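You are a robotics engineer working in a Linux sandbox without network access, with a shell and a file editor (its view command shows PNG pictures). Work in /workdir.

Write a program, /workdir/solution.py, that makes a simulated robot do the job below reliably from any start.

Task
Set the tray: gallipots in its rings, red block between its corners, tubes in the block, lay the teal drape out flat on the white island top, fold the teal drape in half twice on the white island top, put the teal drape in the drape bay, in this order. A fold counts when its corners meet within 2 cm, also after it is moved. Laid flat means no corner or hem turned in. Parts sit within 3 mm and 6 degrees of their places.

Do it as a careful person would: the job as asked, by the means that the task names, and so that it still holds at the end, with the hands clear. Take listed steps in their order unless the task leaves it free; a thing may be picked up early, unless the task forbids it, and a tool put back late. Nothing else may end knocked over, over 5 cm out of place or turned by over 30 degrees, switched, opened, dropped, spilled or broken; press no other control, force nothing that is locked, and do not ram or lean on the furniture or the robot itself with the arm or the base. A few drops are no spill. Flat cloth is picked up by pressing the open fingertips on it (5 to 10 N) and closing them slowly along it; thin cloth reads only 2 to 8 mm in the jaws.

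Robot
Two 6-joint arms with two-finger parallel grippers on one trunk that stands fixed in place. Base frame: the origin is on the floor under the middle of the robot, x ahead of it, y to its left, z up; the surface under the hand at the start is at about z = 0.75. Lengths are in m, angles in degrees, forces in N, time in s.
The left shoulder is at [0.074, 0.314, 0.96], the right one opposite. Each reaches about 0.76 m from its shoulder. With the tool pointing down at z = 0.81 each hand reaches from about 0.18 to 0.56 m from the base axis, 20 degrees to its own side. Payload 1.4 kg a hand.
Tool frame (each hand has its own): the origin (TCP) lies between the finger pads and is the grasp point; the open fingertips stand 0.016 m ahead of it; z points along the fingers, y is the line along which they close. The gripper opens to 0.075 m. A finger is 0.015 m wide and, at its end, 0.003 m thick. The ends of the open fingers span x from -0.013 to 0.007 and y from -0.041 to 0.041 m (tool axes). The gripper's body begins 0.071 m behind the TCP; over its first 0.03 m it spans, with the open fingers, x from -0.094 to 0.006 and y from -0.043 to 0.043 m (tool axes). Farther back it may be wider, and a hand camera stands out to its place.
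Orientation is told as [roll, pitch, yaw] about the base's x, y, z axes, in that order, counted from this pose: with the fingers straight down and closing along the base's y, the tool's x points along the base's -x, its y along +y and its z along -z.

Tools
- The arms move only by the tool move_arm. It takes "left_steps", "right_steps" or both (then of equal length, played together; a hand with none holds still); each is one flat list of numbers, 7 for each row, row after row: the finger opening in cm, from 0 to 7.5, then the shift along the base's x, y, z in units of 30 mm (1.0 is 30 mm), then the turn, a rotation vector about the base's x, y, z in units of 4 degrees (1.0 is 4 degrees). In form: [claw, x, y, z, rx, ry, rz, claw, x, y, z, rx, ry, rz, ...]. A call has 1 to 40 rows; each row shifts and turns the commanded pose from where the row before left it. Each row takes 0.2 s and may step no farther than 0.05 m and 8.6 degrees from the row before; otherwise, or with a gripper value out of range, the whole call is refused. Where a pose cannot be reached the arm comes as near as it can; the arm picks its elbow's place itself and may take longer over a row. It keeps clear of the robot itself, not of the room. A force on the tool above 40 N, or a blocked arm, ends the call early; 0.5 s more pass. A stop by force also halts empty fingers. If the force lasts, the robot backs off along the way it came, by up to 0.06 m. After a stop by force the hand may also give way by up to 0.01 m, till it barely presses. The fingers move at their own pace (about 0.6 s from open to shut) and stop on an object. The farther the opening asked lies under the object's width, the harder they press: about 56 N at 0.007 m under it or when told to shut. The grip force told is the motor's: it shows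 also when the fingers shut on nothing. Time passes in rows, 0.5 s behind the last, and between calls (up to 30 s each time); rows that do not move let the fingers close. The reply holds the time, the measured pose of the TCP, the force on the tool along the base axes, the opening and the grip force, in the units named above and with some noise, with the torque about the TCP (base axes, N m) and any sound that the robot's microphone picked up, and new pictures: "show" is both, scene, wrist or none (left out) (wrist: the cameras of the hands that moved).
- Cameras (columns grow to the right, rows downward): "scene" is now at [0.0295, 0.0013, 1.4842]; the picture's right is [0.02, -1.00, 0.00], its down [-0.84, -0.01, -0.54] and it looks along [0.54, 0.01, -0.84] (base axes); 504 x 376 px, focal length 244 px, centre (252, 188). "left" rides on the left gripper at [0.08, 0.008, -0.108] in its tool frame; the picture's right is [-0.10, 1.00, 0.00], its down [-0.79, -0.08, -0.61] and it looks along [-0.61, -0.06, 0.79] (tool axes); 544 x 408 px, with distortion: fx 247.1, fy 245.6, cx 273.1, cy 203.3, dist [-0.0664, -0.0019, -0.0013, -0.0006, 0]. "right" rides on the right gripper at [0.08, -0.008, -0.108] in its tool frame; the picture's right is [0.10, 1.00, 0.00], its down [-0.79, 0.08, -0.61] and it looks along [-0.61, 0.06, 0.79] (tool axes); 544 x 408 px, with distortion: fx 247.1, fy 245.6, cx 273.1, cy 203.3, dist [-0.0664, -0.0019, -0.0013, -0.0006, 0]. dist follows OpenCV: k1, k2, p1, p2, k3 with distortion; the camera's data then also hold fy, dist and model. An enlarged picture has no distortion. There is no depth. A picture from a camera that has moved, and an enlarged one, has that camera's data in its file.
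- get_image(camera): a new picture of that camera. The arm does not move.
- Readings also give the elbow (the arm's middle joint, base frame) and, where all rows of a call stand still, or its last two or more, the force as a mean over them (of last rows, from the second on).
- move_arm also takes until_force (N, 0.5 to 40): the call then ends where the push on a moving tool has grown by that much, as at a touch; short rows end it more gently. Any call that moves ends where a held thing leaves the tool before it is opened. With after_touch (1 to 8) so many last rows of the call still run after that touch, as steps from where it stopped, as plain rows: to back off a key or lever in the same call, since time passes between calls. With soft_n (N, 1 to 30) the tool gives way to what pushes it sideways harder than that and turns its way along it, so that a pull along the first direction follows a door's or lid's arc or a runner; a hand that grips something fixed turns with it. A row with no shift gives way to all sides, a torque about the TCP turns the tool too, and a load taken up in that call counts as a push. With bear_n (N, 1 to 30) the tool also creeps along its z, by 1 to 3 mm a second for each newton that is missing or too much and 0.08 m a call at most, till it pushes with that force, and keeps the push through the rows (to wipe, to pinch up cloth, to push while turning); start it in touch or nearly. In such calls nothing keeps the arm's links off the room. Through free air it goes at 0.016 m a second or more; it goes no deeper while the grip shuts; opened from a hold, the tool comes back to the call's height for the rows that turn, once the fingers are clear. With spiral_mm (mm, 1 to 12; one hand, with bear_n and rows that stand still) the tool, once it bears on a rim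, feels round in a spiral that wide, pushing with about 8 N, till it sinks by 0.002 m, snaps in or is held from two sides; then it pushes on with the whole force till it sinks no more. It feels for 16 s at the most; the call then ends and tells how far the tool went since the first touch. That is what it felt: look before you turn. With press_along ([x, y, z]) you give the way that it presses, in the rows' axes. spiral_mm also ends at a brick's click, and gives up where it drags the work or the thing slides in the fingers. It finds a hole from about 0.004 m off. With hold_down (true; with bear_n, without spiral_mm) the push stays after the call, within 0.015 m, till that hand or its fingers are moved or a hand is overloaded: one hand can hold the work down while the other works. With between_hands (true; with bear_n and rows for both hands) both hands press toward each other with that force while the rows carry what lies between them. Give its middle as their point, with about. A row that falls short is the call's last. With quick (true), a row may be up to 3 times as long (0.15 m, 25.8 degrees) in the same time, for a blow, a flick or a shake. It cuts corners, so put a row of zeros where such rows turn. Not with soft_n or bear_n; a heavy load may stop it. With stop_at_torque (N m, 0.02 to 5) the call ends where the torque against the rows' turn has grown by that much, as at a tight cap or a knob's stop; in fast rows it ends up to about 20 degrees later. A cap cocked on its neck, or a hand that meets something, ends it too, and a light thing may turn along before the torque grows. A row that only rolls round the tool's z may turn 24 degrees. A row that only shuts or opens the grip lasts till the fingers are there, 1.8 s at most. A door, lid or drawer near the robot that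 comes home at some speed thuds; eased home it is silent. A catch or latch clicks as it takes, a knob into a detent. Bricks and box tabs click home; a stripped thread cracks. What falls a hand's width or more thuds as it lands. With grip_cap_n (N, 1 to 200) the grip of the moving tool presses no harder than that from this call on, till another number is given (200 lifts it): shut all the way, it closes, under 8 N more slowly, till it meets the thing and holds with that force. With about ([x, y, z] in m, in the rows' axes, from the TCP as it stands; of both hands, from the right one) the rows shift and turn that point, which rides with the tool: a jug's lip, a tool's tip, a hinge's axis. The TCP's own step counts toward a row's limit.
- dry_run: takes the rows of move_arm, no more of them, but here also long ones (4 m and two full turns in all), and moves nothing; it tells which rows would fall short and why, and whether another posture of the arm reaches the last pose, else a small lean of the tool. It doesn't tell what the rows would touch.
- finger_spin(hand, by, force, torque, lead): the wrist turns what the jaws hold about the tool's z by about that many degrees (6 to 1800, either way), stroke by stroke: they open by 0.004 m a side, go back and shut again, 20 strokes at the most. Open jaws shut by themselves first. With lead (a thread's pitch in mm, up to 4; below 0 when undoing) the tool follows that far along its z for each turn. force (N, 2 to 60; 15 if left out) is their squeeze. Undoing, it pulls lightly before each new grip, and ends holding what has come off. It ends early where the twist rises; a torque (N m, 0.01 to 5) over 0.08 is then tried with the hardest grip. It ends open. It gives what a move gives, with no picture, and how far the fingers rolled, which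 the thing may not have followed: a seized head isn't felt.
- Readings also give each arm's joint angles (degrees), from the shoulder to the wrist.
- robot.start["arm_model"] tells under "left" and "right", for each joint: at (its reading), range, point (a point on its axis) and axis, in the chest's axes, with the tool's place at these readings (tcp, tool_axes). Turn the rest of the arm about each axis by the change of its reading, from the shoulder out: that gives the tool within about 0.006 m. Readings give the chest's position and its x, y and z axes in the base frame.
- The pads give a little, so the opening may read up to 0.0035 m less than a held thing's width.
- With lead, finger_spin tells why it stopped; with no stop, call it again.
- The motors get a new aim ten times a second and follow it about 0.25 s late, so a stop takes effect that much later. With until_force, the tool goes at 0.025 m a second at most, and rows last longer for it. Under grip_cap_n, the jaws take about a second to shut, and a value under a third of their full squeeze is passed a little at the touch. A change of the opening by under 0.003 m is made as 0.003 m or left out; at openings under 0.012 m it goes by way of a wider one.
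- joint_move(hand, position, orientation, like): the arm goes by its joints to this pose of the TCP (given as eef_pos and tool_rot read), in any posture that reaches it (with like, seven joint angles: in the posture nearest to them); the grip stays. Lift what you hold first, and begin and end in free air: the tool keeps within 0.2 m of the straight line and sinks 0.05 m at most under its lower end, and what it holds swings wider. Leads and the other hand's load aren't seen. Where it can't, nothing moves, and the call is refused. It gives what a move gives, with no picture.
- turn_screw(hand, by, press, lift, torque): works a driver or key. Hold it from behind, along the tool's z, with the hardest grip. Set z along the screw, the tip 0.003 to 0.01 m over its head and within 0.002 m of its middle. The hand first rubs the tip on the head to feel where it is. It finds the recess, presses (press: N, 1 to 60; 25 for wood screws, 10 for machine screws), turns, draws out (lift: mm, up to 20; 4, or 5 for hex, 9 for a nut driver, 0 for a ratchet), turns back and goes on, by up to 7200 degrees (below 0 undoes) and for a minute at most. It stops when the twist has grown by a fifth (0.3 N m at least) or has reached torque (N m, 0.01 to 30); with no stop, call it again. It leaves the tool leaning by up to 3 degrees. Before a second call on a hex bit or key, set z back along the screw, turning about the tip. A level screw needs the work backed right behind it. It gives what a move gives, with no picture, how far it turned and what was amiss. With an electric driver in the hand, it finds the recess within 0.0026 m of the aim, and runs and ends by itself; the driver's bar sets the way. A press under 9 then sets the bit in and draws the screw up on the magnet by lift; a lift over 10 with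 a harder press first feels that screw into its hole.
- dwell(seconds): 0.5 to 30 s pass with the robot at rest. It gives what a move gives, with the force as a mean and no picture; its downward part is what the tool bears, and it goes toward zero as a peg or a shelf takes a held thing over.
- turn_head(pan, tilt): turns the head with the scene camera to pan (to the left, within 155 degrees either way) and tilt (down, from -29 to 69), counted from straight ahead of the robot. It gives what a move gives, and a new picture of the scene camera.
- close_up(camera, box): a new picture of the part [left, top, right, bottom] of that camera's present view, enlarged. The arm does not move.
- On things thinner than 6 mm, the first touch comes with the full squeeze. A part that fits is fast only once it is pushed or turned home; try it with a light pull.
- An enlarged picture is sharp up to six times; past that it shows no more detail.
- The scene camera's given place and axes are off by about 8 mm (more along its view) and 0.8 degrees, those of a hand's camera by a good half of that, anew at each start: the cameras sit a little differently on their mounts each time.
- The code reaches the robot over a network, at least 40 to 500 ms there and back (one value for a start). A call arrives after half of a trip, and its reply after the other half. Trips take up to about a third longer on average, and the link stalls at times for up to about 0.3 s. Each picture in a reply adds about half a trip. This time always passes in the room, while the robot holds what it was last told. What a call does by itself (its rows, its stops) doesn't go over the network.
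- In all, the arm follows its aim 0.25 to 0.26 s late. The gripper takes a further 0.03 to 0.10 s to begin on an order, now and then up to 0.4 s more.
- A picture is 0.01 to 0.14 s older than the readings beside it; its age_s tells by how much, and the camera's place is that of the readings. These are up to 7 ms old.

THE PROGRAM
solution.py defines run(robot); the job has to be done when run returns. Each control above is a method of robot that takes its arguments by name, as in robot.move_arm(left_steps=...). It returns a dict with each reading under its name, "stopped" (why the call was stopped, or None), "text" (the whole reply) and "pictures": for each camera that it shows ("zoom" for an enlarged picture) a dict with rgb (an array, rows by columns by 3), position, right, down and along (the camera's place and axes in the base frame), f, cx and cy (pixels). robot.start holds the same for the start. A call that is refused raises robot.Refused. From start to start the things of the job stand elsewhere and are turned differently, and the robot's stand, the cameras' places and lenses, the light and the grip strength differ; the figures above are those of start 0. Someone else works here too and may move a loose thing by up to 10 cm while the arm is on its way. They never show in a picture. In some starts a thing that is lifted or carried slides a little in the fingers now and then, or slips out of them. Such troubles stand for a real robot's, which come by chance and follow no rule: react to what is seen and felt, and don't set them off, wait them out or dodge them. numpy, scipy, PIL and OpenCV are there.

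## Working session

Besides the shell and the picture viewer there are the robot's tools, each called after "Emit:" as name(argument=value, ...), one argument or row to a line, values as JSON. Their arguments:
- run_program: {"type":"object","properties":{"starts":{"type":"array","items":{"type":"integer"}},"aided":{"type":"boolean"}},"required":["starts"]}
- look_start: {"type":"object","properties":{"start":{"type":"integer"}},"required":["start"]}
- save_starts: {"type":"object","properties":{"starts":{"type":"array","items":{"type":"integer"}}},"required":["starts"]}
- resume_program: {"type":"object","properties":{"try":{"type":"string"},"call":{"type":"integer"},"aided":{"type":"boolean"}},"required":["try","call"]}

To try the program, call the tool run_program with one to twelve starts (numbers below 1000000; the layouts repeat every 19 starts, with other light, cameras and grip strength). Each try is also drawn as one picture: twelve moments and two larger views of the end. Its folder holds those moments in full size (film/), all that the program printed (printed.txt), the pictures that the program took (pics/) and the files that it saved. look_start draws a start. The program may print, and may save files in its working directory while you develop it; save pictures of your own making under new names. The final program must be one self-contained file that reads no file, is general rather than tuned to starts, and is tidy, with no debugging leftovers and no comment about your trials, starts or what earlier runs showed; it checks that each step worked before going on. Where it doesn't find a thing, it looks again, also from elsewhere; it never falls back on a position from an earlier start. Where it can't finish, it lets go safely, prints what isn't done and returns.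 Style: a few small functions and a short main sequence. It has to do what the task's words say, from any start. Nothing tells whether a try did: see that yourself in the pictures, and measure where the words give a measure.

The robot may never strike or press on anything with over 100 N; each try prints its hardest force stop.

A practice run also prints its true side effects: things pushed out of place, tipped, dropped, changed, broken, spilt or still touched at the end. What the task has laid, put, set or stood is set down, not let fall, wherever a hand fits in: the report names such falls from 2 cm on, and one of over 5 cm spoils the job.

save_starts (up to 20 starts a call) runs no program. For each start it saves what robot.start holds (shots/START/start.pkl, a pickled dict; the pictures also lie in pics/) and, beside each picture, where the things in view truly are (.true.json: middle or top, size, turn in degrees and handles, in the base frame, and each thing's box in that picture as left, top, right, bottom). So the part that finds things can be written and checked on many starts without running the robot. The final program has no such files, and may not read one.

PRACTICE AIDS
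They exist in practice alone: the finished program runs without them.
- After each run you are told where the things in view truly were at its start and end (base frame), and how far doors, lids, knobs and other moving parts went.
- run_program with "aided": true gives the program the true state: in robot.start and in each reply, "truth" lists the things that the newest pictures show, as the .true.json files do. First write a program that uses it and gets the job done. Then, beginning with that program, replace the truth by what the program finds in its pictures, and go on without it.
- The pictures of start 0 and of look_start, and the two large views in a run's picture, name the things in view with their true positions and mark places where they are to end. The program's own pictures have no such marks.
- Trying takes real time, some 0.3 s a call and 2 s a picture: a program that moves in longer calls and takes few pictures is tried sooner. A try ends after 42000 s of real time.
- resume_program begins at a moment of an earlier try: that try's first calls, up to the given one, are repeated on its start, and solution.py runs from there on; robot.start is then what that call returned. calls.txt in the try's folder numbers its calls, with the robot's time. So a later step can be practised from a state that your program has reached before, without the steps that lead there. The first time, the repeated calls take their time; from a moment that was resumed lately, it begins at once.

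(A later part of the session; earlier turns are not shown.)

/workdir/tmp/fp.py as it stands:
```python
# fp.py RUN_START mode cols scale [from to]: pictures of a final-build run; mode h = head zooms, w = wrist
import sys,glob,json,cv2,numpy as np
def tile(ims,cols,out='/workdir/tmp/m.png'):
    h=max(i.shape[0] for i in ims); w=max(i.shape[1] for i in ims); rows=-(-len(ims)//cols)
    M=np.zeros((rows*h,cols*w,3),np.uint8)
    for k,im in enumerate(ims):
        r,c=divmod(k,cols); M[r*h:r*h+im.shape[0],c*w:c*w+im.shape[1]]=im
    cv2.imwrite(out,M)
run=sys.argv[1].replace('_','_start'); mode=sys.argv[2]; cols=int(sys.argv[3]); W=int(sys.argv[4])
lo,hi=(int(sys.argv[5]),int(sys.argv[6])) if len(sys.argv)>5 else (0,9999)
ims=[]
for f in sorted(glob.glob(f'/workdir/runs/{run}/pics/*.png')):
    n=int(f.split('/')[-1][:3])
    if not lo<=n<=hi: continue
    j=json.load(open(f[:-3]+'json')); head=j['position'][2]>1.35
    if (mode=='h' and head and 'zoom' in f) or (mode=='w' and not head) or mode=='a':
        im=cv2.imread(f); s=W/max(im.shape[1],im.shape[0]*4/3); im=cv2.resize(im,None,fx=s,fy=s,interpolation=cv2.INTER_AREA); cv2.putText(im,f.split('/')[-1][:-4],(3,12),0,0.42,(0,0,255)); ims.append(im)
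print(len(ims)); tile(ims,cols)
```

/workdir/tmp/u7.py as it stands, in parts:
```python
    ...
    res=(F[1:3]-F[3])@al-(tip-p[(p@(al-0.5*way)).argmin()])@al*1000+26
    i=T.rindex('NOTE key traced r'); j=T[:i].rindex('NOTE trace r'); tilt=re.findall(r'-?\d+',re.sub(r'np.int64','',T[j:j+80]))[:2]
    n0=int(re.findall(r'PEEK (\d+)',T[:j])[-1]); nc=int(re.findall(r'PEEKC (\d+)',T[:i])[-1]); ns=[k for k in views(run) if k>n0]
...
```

View /workdir/tmp/m1.png

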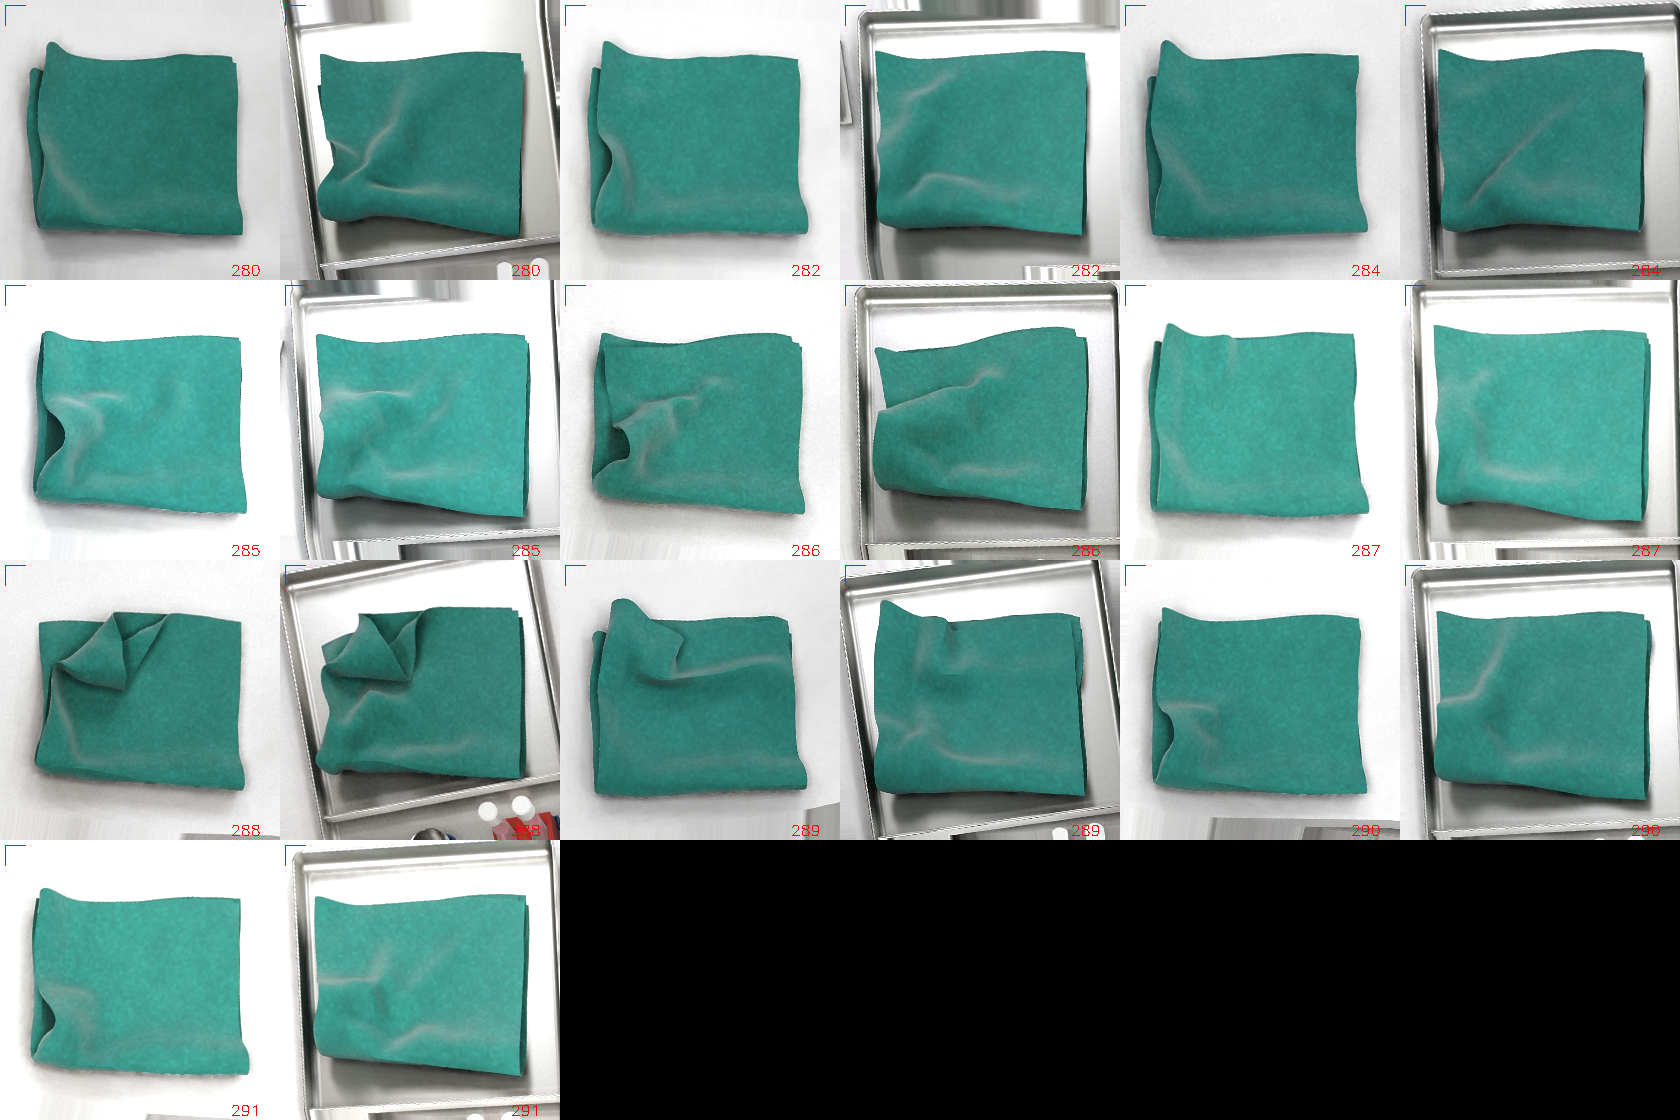

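View /workdir/tmp/m2.png

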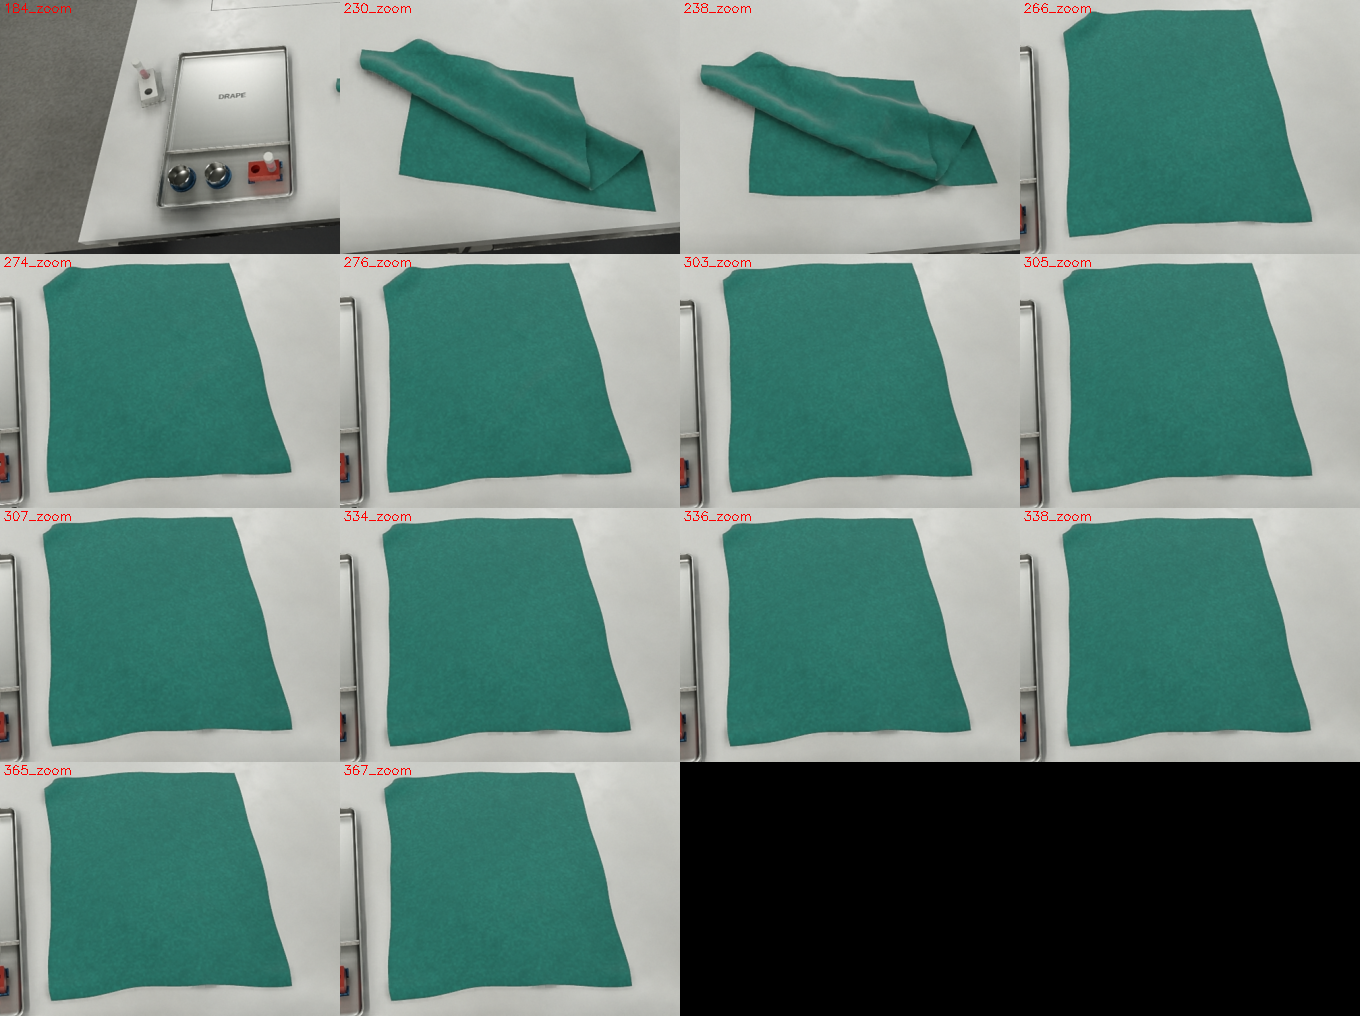

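```bash
cd /workdir && ls runs/179_start281/pics | tail -1; ls runs/179_start288/pics | tail -1; python3 tmp/fp.py 179_281 a 5 300 335 420; cp tmp/m.png tmp/m1.png; python3 tmp/fp.py 179_288 a 6 260 355 440; cp tmp/m.png tmp/m2.png; tail -25 runs/179_start281/calls.txt | tr '\n' ';'
```

```text
408_right.png
470_zoom.png
26
30
351 471.3 s move_arm;352 472.3 s turn_head;353 472.4 s close_up;354 473.5 s turn_head;355 473.6 s close_up;356 474.6 s turn_head;357 474.7 s close_up;358 481.1 s move_arm;359 481.1 s get_image;360 482.5 s move_arm;361 484.5 s move_arm;362 486.9 s move_arm;363 488.0 s move_arm;364 490.6 s move_arm;365 491.3 s move_arm;366 492.4 s turn_head;367 492.5 s close_up;368 499.1 s move_arm;369 500.0 s move_arm;370 502.1 s move_arm;371 502.1 s get_image;372 505.3 s move_arm;373 506.7 s move_arm;374 508.2 s move_arm;375 514.3 s move_arm;
```

View /workdir/tmp/m1.png

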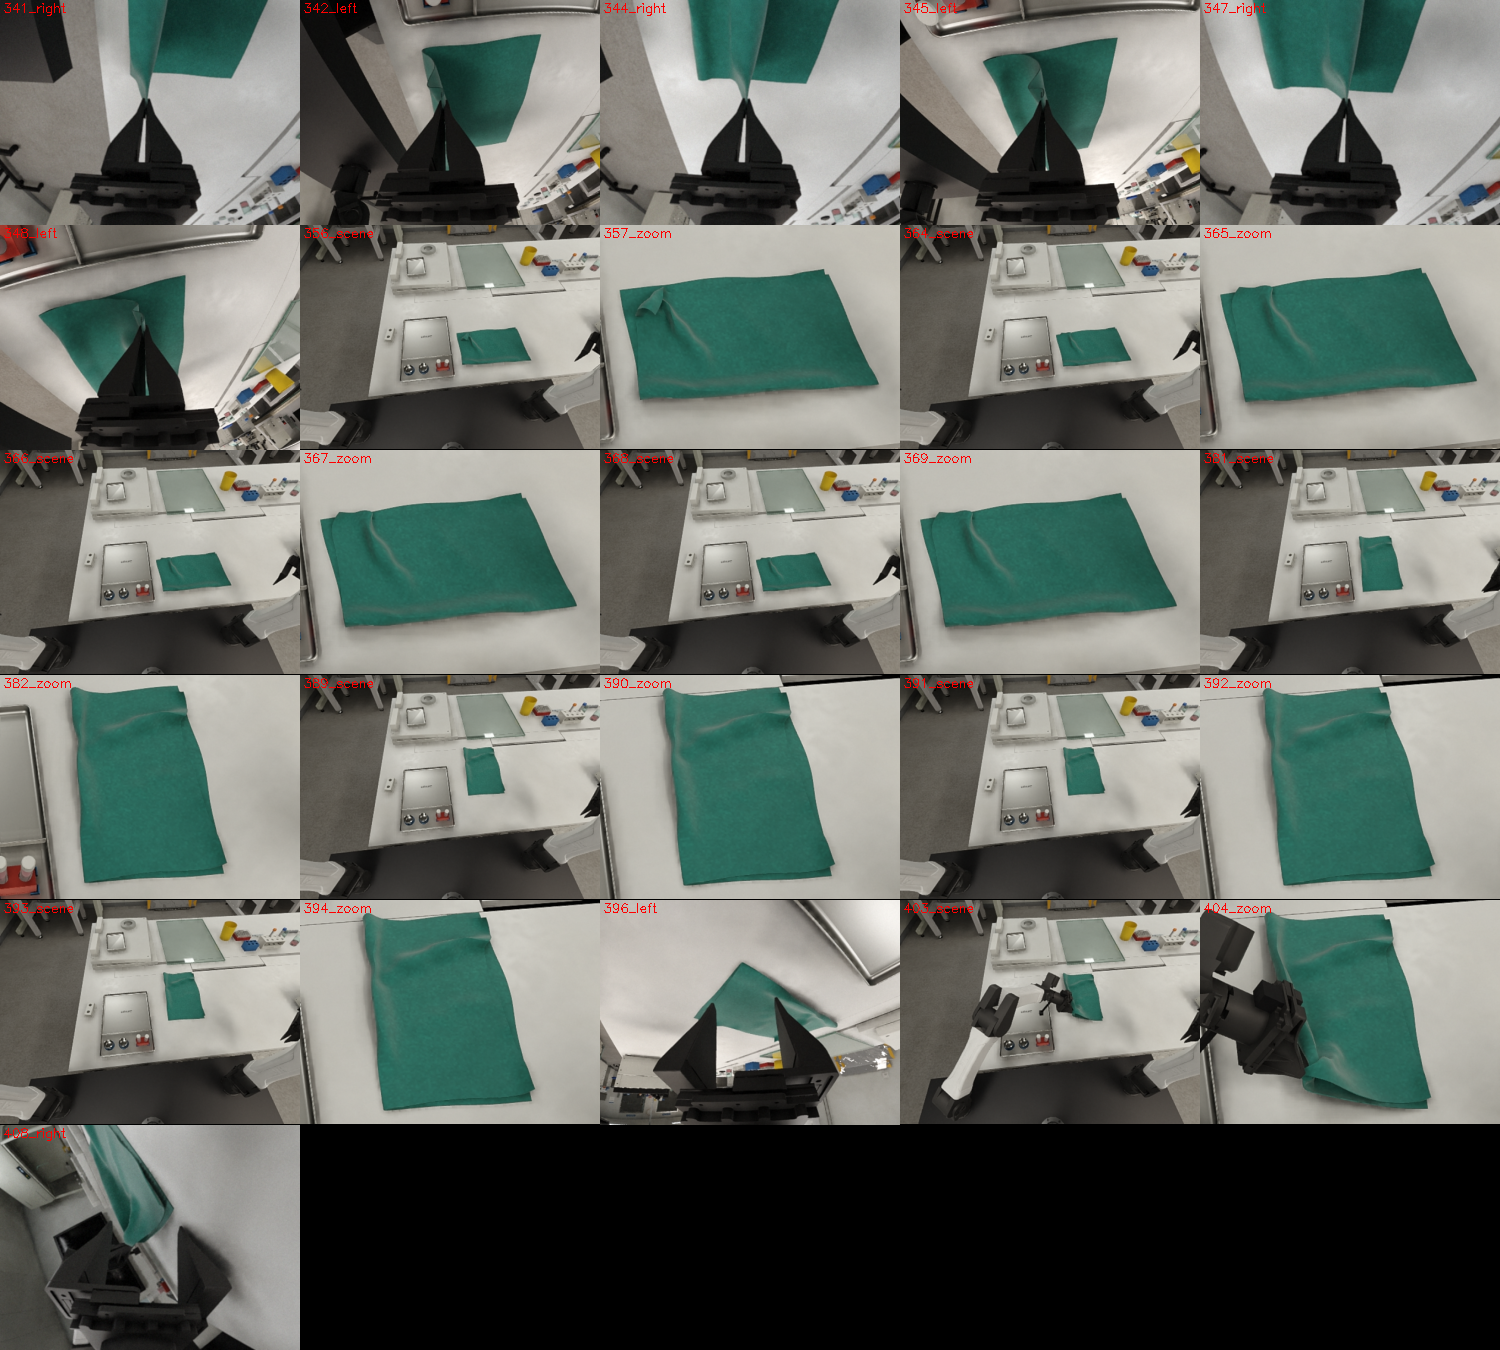

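View /workdir/tmp/m2.png

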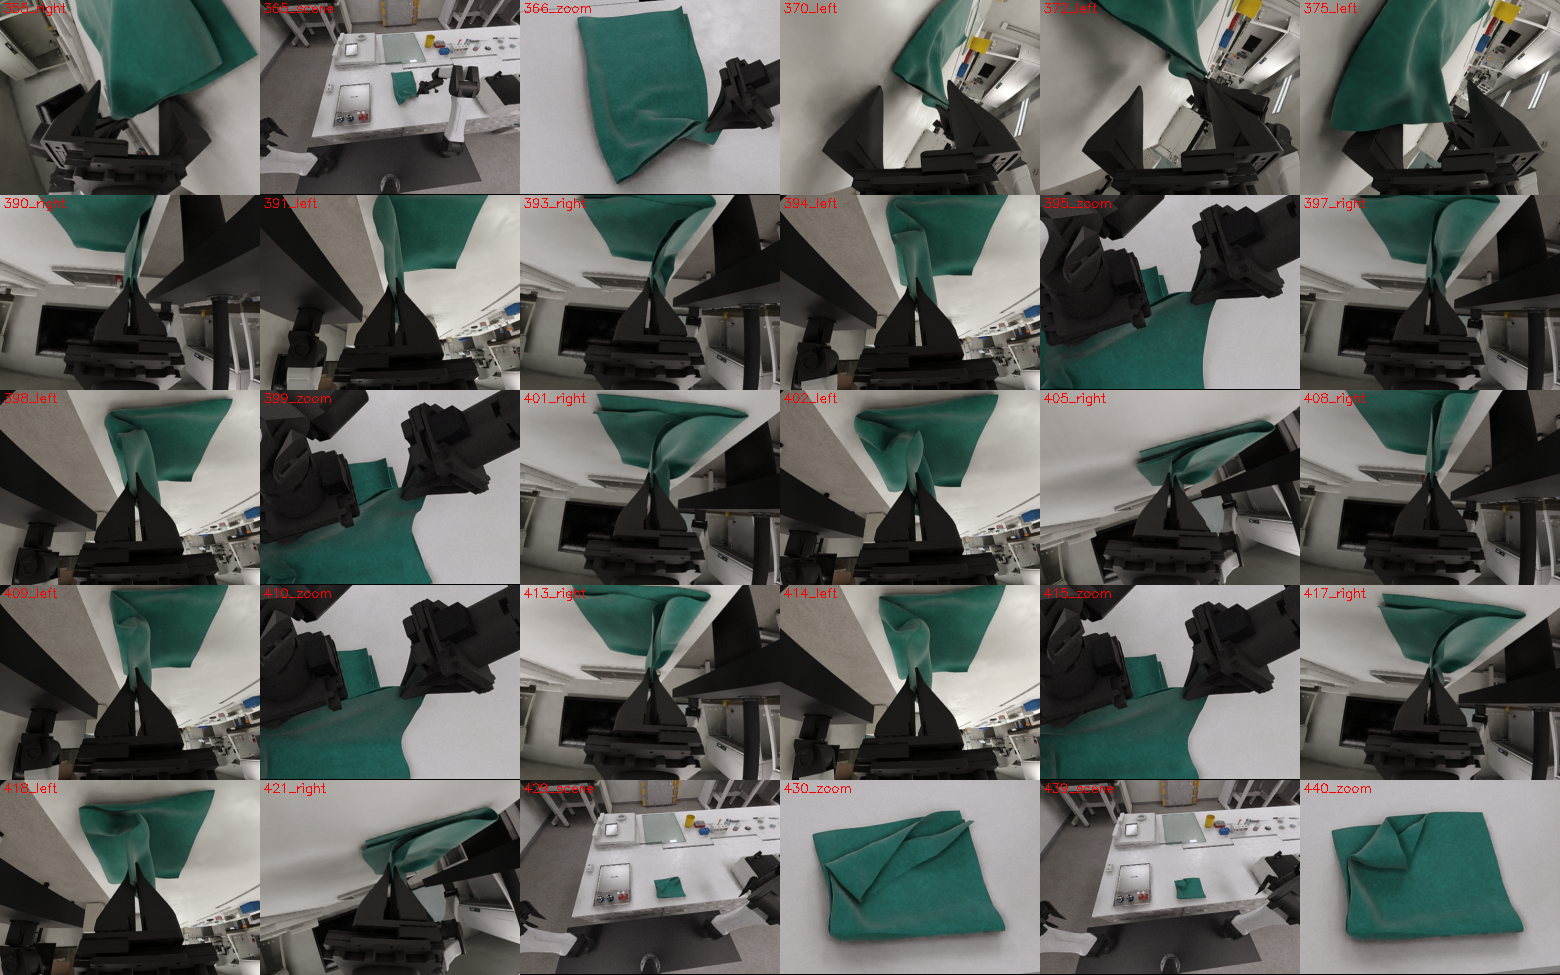

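```bash
cd /workdir && grep -n "def turned_hem" -A26 dev/p4*.py; grep -n "def blunt_corners" -A14 dev/p4*.py; grep -n "def picture_drape" -A22 dev/p4*.py; cat dev/e45.py; cat tmp/fs.py; ls -d runs/16[0-9]_* | tr '\n' ' ' | cut -c1-1500; grep -h "NOTE trace" runs/16[0-6]_*/log.txt | grep -A1 "trace r" | grep -v "^--" | paste - - | sed 's/np.int64//g' | sort -k6 | head -12
```

```text
112:def turned_hem(view, corners, margin, contrast):
113-    """Points where the folded drape's top layer has an edge well short of the far side, right of a margin."""
114-    back, side = unit([1, 1, -1, -1] @ corners), corners[2] - corners[3]
115-    far_side = corners[3] + np.outer(np.arange(margin, np.linalg.norm(side) - 0.014, 0.0012), unit(side))
116-    grid = far_side + np.arange(0.025, 0.095, 0.001)[:, None, None] * back
117-    shade = cv2.blur(np.log(view.sample(colours(view)[1], grid) + 10), (7, 1))
118-    edges = np.abs(shade[3:] - shade[:-3]) > contrast
119-    return grid[3:][edges & (edges.any(0).sum() > 20)]
99:def blunt_corners(points):
100-    """Tells for each corner whether its tip is turned in."""
101-    corners = four_corners(points)
102-    return [np.ptp(points[(points - corner) @ way < 0.006] @ np.cross(UP, way)) > 0.023
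103-            for corner, way in zip(corners, unit(corners.mean(0) - corners))]
104-
105-
106-def is_notched(points):
107-    """Whether the outline has a notch at its far right, where all four corners should lie on one another."""
108-    near = flat_points(points[apart(points, four_corners(points)[2]) < 0.05])
109-    return max(cv2.pointPolygonTest(cv2.convexHull(near), point, True) for point in near) > 0.009
110-
111-
112-def turned_hem(view, corners, margin, contrast):
113-    """Points where the folded drape's top layer has an edge well short of the far side, right of a margin."""
30:def picture_drape(rig):
31-    """An enlarged picture of the drape from the head, and the drape's outline in it."""
32-    for view in head_views(rig):
33-        patches = [view.on_level(pixels_of(blob), CLOTH) for blob in blobs(teal_mask(view), 300)]
34-        patch = next((patch for patch in patches if np.linalg.norm(patch.mean(0)[:2]) < 0.85), None)
35-        if patch is not None and view.shows(view.project(patch)).all():
36-            hull = cv2.convexHull(flat_points(patch))
37-            close = rig.zoom(np.vstack([patch + [0.03, 0.03, 0], patch - [0.03, 0.03, 0]]))
38-            points = teal_outline(close)
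39-            points = points[[cv2.pointPolygonTest(hull, point, True) > -0.015 for point in flat_points(points)]]
40-            if len(points) > 100:
41-                return close, points
42-    raise Failed("the drape was not found")
43-
44-
45-def survey_drape(rig):
46-    return picture_drape(rig)[1]
47-
48-
49-def near_hem(points):
50-    """The left and right ends of the widest side that faces the robot and is about straight."""
51-    hull = cv2.approxPolyDP(cv2.convexHull(flat_points(points)), 0.005, True)[:, 0]
52-    hull = np.c_[hull, np.full(len(hull), CLOTH)]
JOB[0]=('x',set_tubes); P['play']=0.04
@guarded
def run(robot):
    log('NOTE key V',len(P)); main(robot)
# fs.py RUN: top-down views (1 px = 1 mm, grid 20 mm) of the packet after fold 2 and in the bay, final-build runs
exec(open('/workdir/tmp/dev.py').read())
import json
def log(*a): pass
ims=[]
for d in sorted(glob.glob(f'/workdir/runs/{sys.argv[1]}_start*')):
    if 'Stopped' in open(d+'/printed.txt').read(): continue
    L=[f for f in sorted(glob.glob(d+'/pics/*zoom.png')) if json.load(open(f[:-3]+'json'))['position'][2]>1.35]
    for f in (L[-3],L[-1]):
        j=json.load(open(f[:-3]+'json')); j['rgb']=cv2.imread(f)[...,::-1]
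        v=View(j,lambda c:c,colour_cast(j['rgb'])); p=v.on_level(pixels_of(teal_mask(v)),.758); c=four_corners(p); m=c.mean(0)
        w=unit(c[2]-c[1]+c[3]-c[0]); a=np.cross(UP,w); t=np.arange(140,-140,-1)/1000
        im=np.clip(v.sample(v.rgb,m+t[:,None,None]*w+t[None,:,None]*a)[...,::-1]*1.35,0,255).astype(np.uint8).copy()
        cv2.putText(im,d[-3:],(230,275),0,0.5,(0,0,255)); cv2.line(im,(5,5),(25,5),(0,0,255)); cv2.line(im,(5,5),(5,25),(0,0,255)); ims.append(im)
tile(ims,6)
runs/160_start151 runs/160_start157 runs/160_start160 runs/160_start164 runs/160_start168 runs/160_start173 runs/160_start179 runs/160_start181 runs/160_start187 runs/160_start188 runs/160_start191 runs/160_start193 runs/161_start151 runs/161_start157 runs/161_start160 runs/161_start164 runs/161_start168 runs/161_start173 runs/161_start179 runs/161_start181 runs/161_start187 runs/161_start188 runs/161_start191 runs/161_start193 runs/162_start145 runs/162_start151 runs/162_start157 runs/162_start160 runs/162_start164 runs/162_start168 runs/162_start173 runs/162_start181 runs/162_start187 runs/162_start188 runs/162_start191 runs/162_start193 runs/163_start196 runs/163_start197 runs/163_start198 runs/163_start199 runs/163_start200 runs/163_start201 runs/163_start202 runs/163_start203 runs/163_start204 runs/163_start205 runs/163_start206 runs/163_start207 runs/164_start151 runs/164_start164 runs/164_start168 runs/164_start187 runs/164_start193 runs/164_start197 runs/164_start199 runs/164_start201 runs/164_start203 runs/164_start204 runs/164_start205 runs/164_start207 runs/165_start208 runs/165_start209 runs/165_start210 runs/165_start211 runs/165_start212 runs/165_start213 runs/165_start214 runs/165_start215 runs/165_start216 runs/165_start217 runs/165_start218 runs/165_start219 runs/166_start203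 runs/166_start205 runs/166_start208 runs/166_start209 runs/166_start211 runs/166_start212 runs/166_start213 runs/166_start214 runs/166_start215 runs/166_start216 runs/166_start217 runs/1
NOTE trace r (0, 54) [379, -275]	NOTE trace in [157, 47, 26] (24, 54)
NOTE trace r (24, 48) [379, -329]	NOTE trace in [183, 43, 26] (24, 54)
NOTE trace r (42, 54) [381, -270]	NOTE trace in [170, 36, 26] (24, 54)
NOTE trace r (6, 54) [383, -260]	NOTE trace in [155, 34, 26] (24, 54)
NOTE trace r (36, 54) [384, -330]	NOTE trace in [173, 41, 26] (24, 54)
NOTE trace r (36, 54) [385, -301]	NOTE trace in [153, 49, 26] (24, 54)
NOTE trace r (42, 54) [388, -275]	NOTE trace in [165, 45, 26] (24, 54)
NOTE trace r (6, 54) [389, -282]	NOTE trace in [154, 44, 26] (24, 54)
NOTE trace r (36, 54) [390, -274]	NOTE trace in [175, 38, 26] (24, 54)
NOTE trace r (36, 54) [390, -279]	NOTE trace in [170, 39, 26] (24, 54)
NOTE trace r (6, 54) [391, -282]	NOTE trace in [169, 49, 26] (24, 54)
NOTE trace r (36, 54) [392, -263]	NOTE trace in [165, 46, 26] (24, 54)
```

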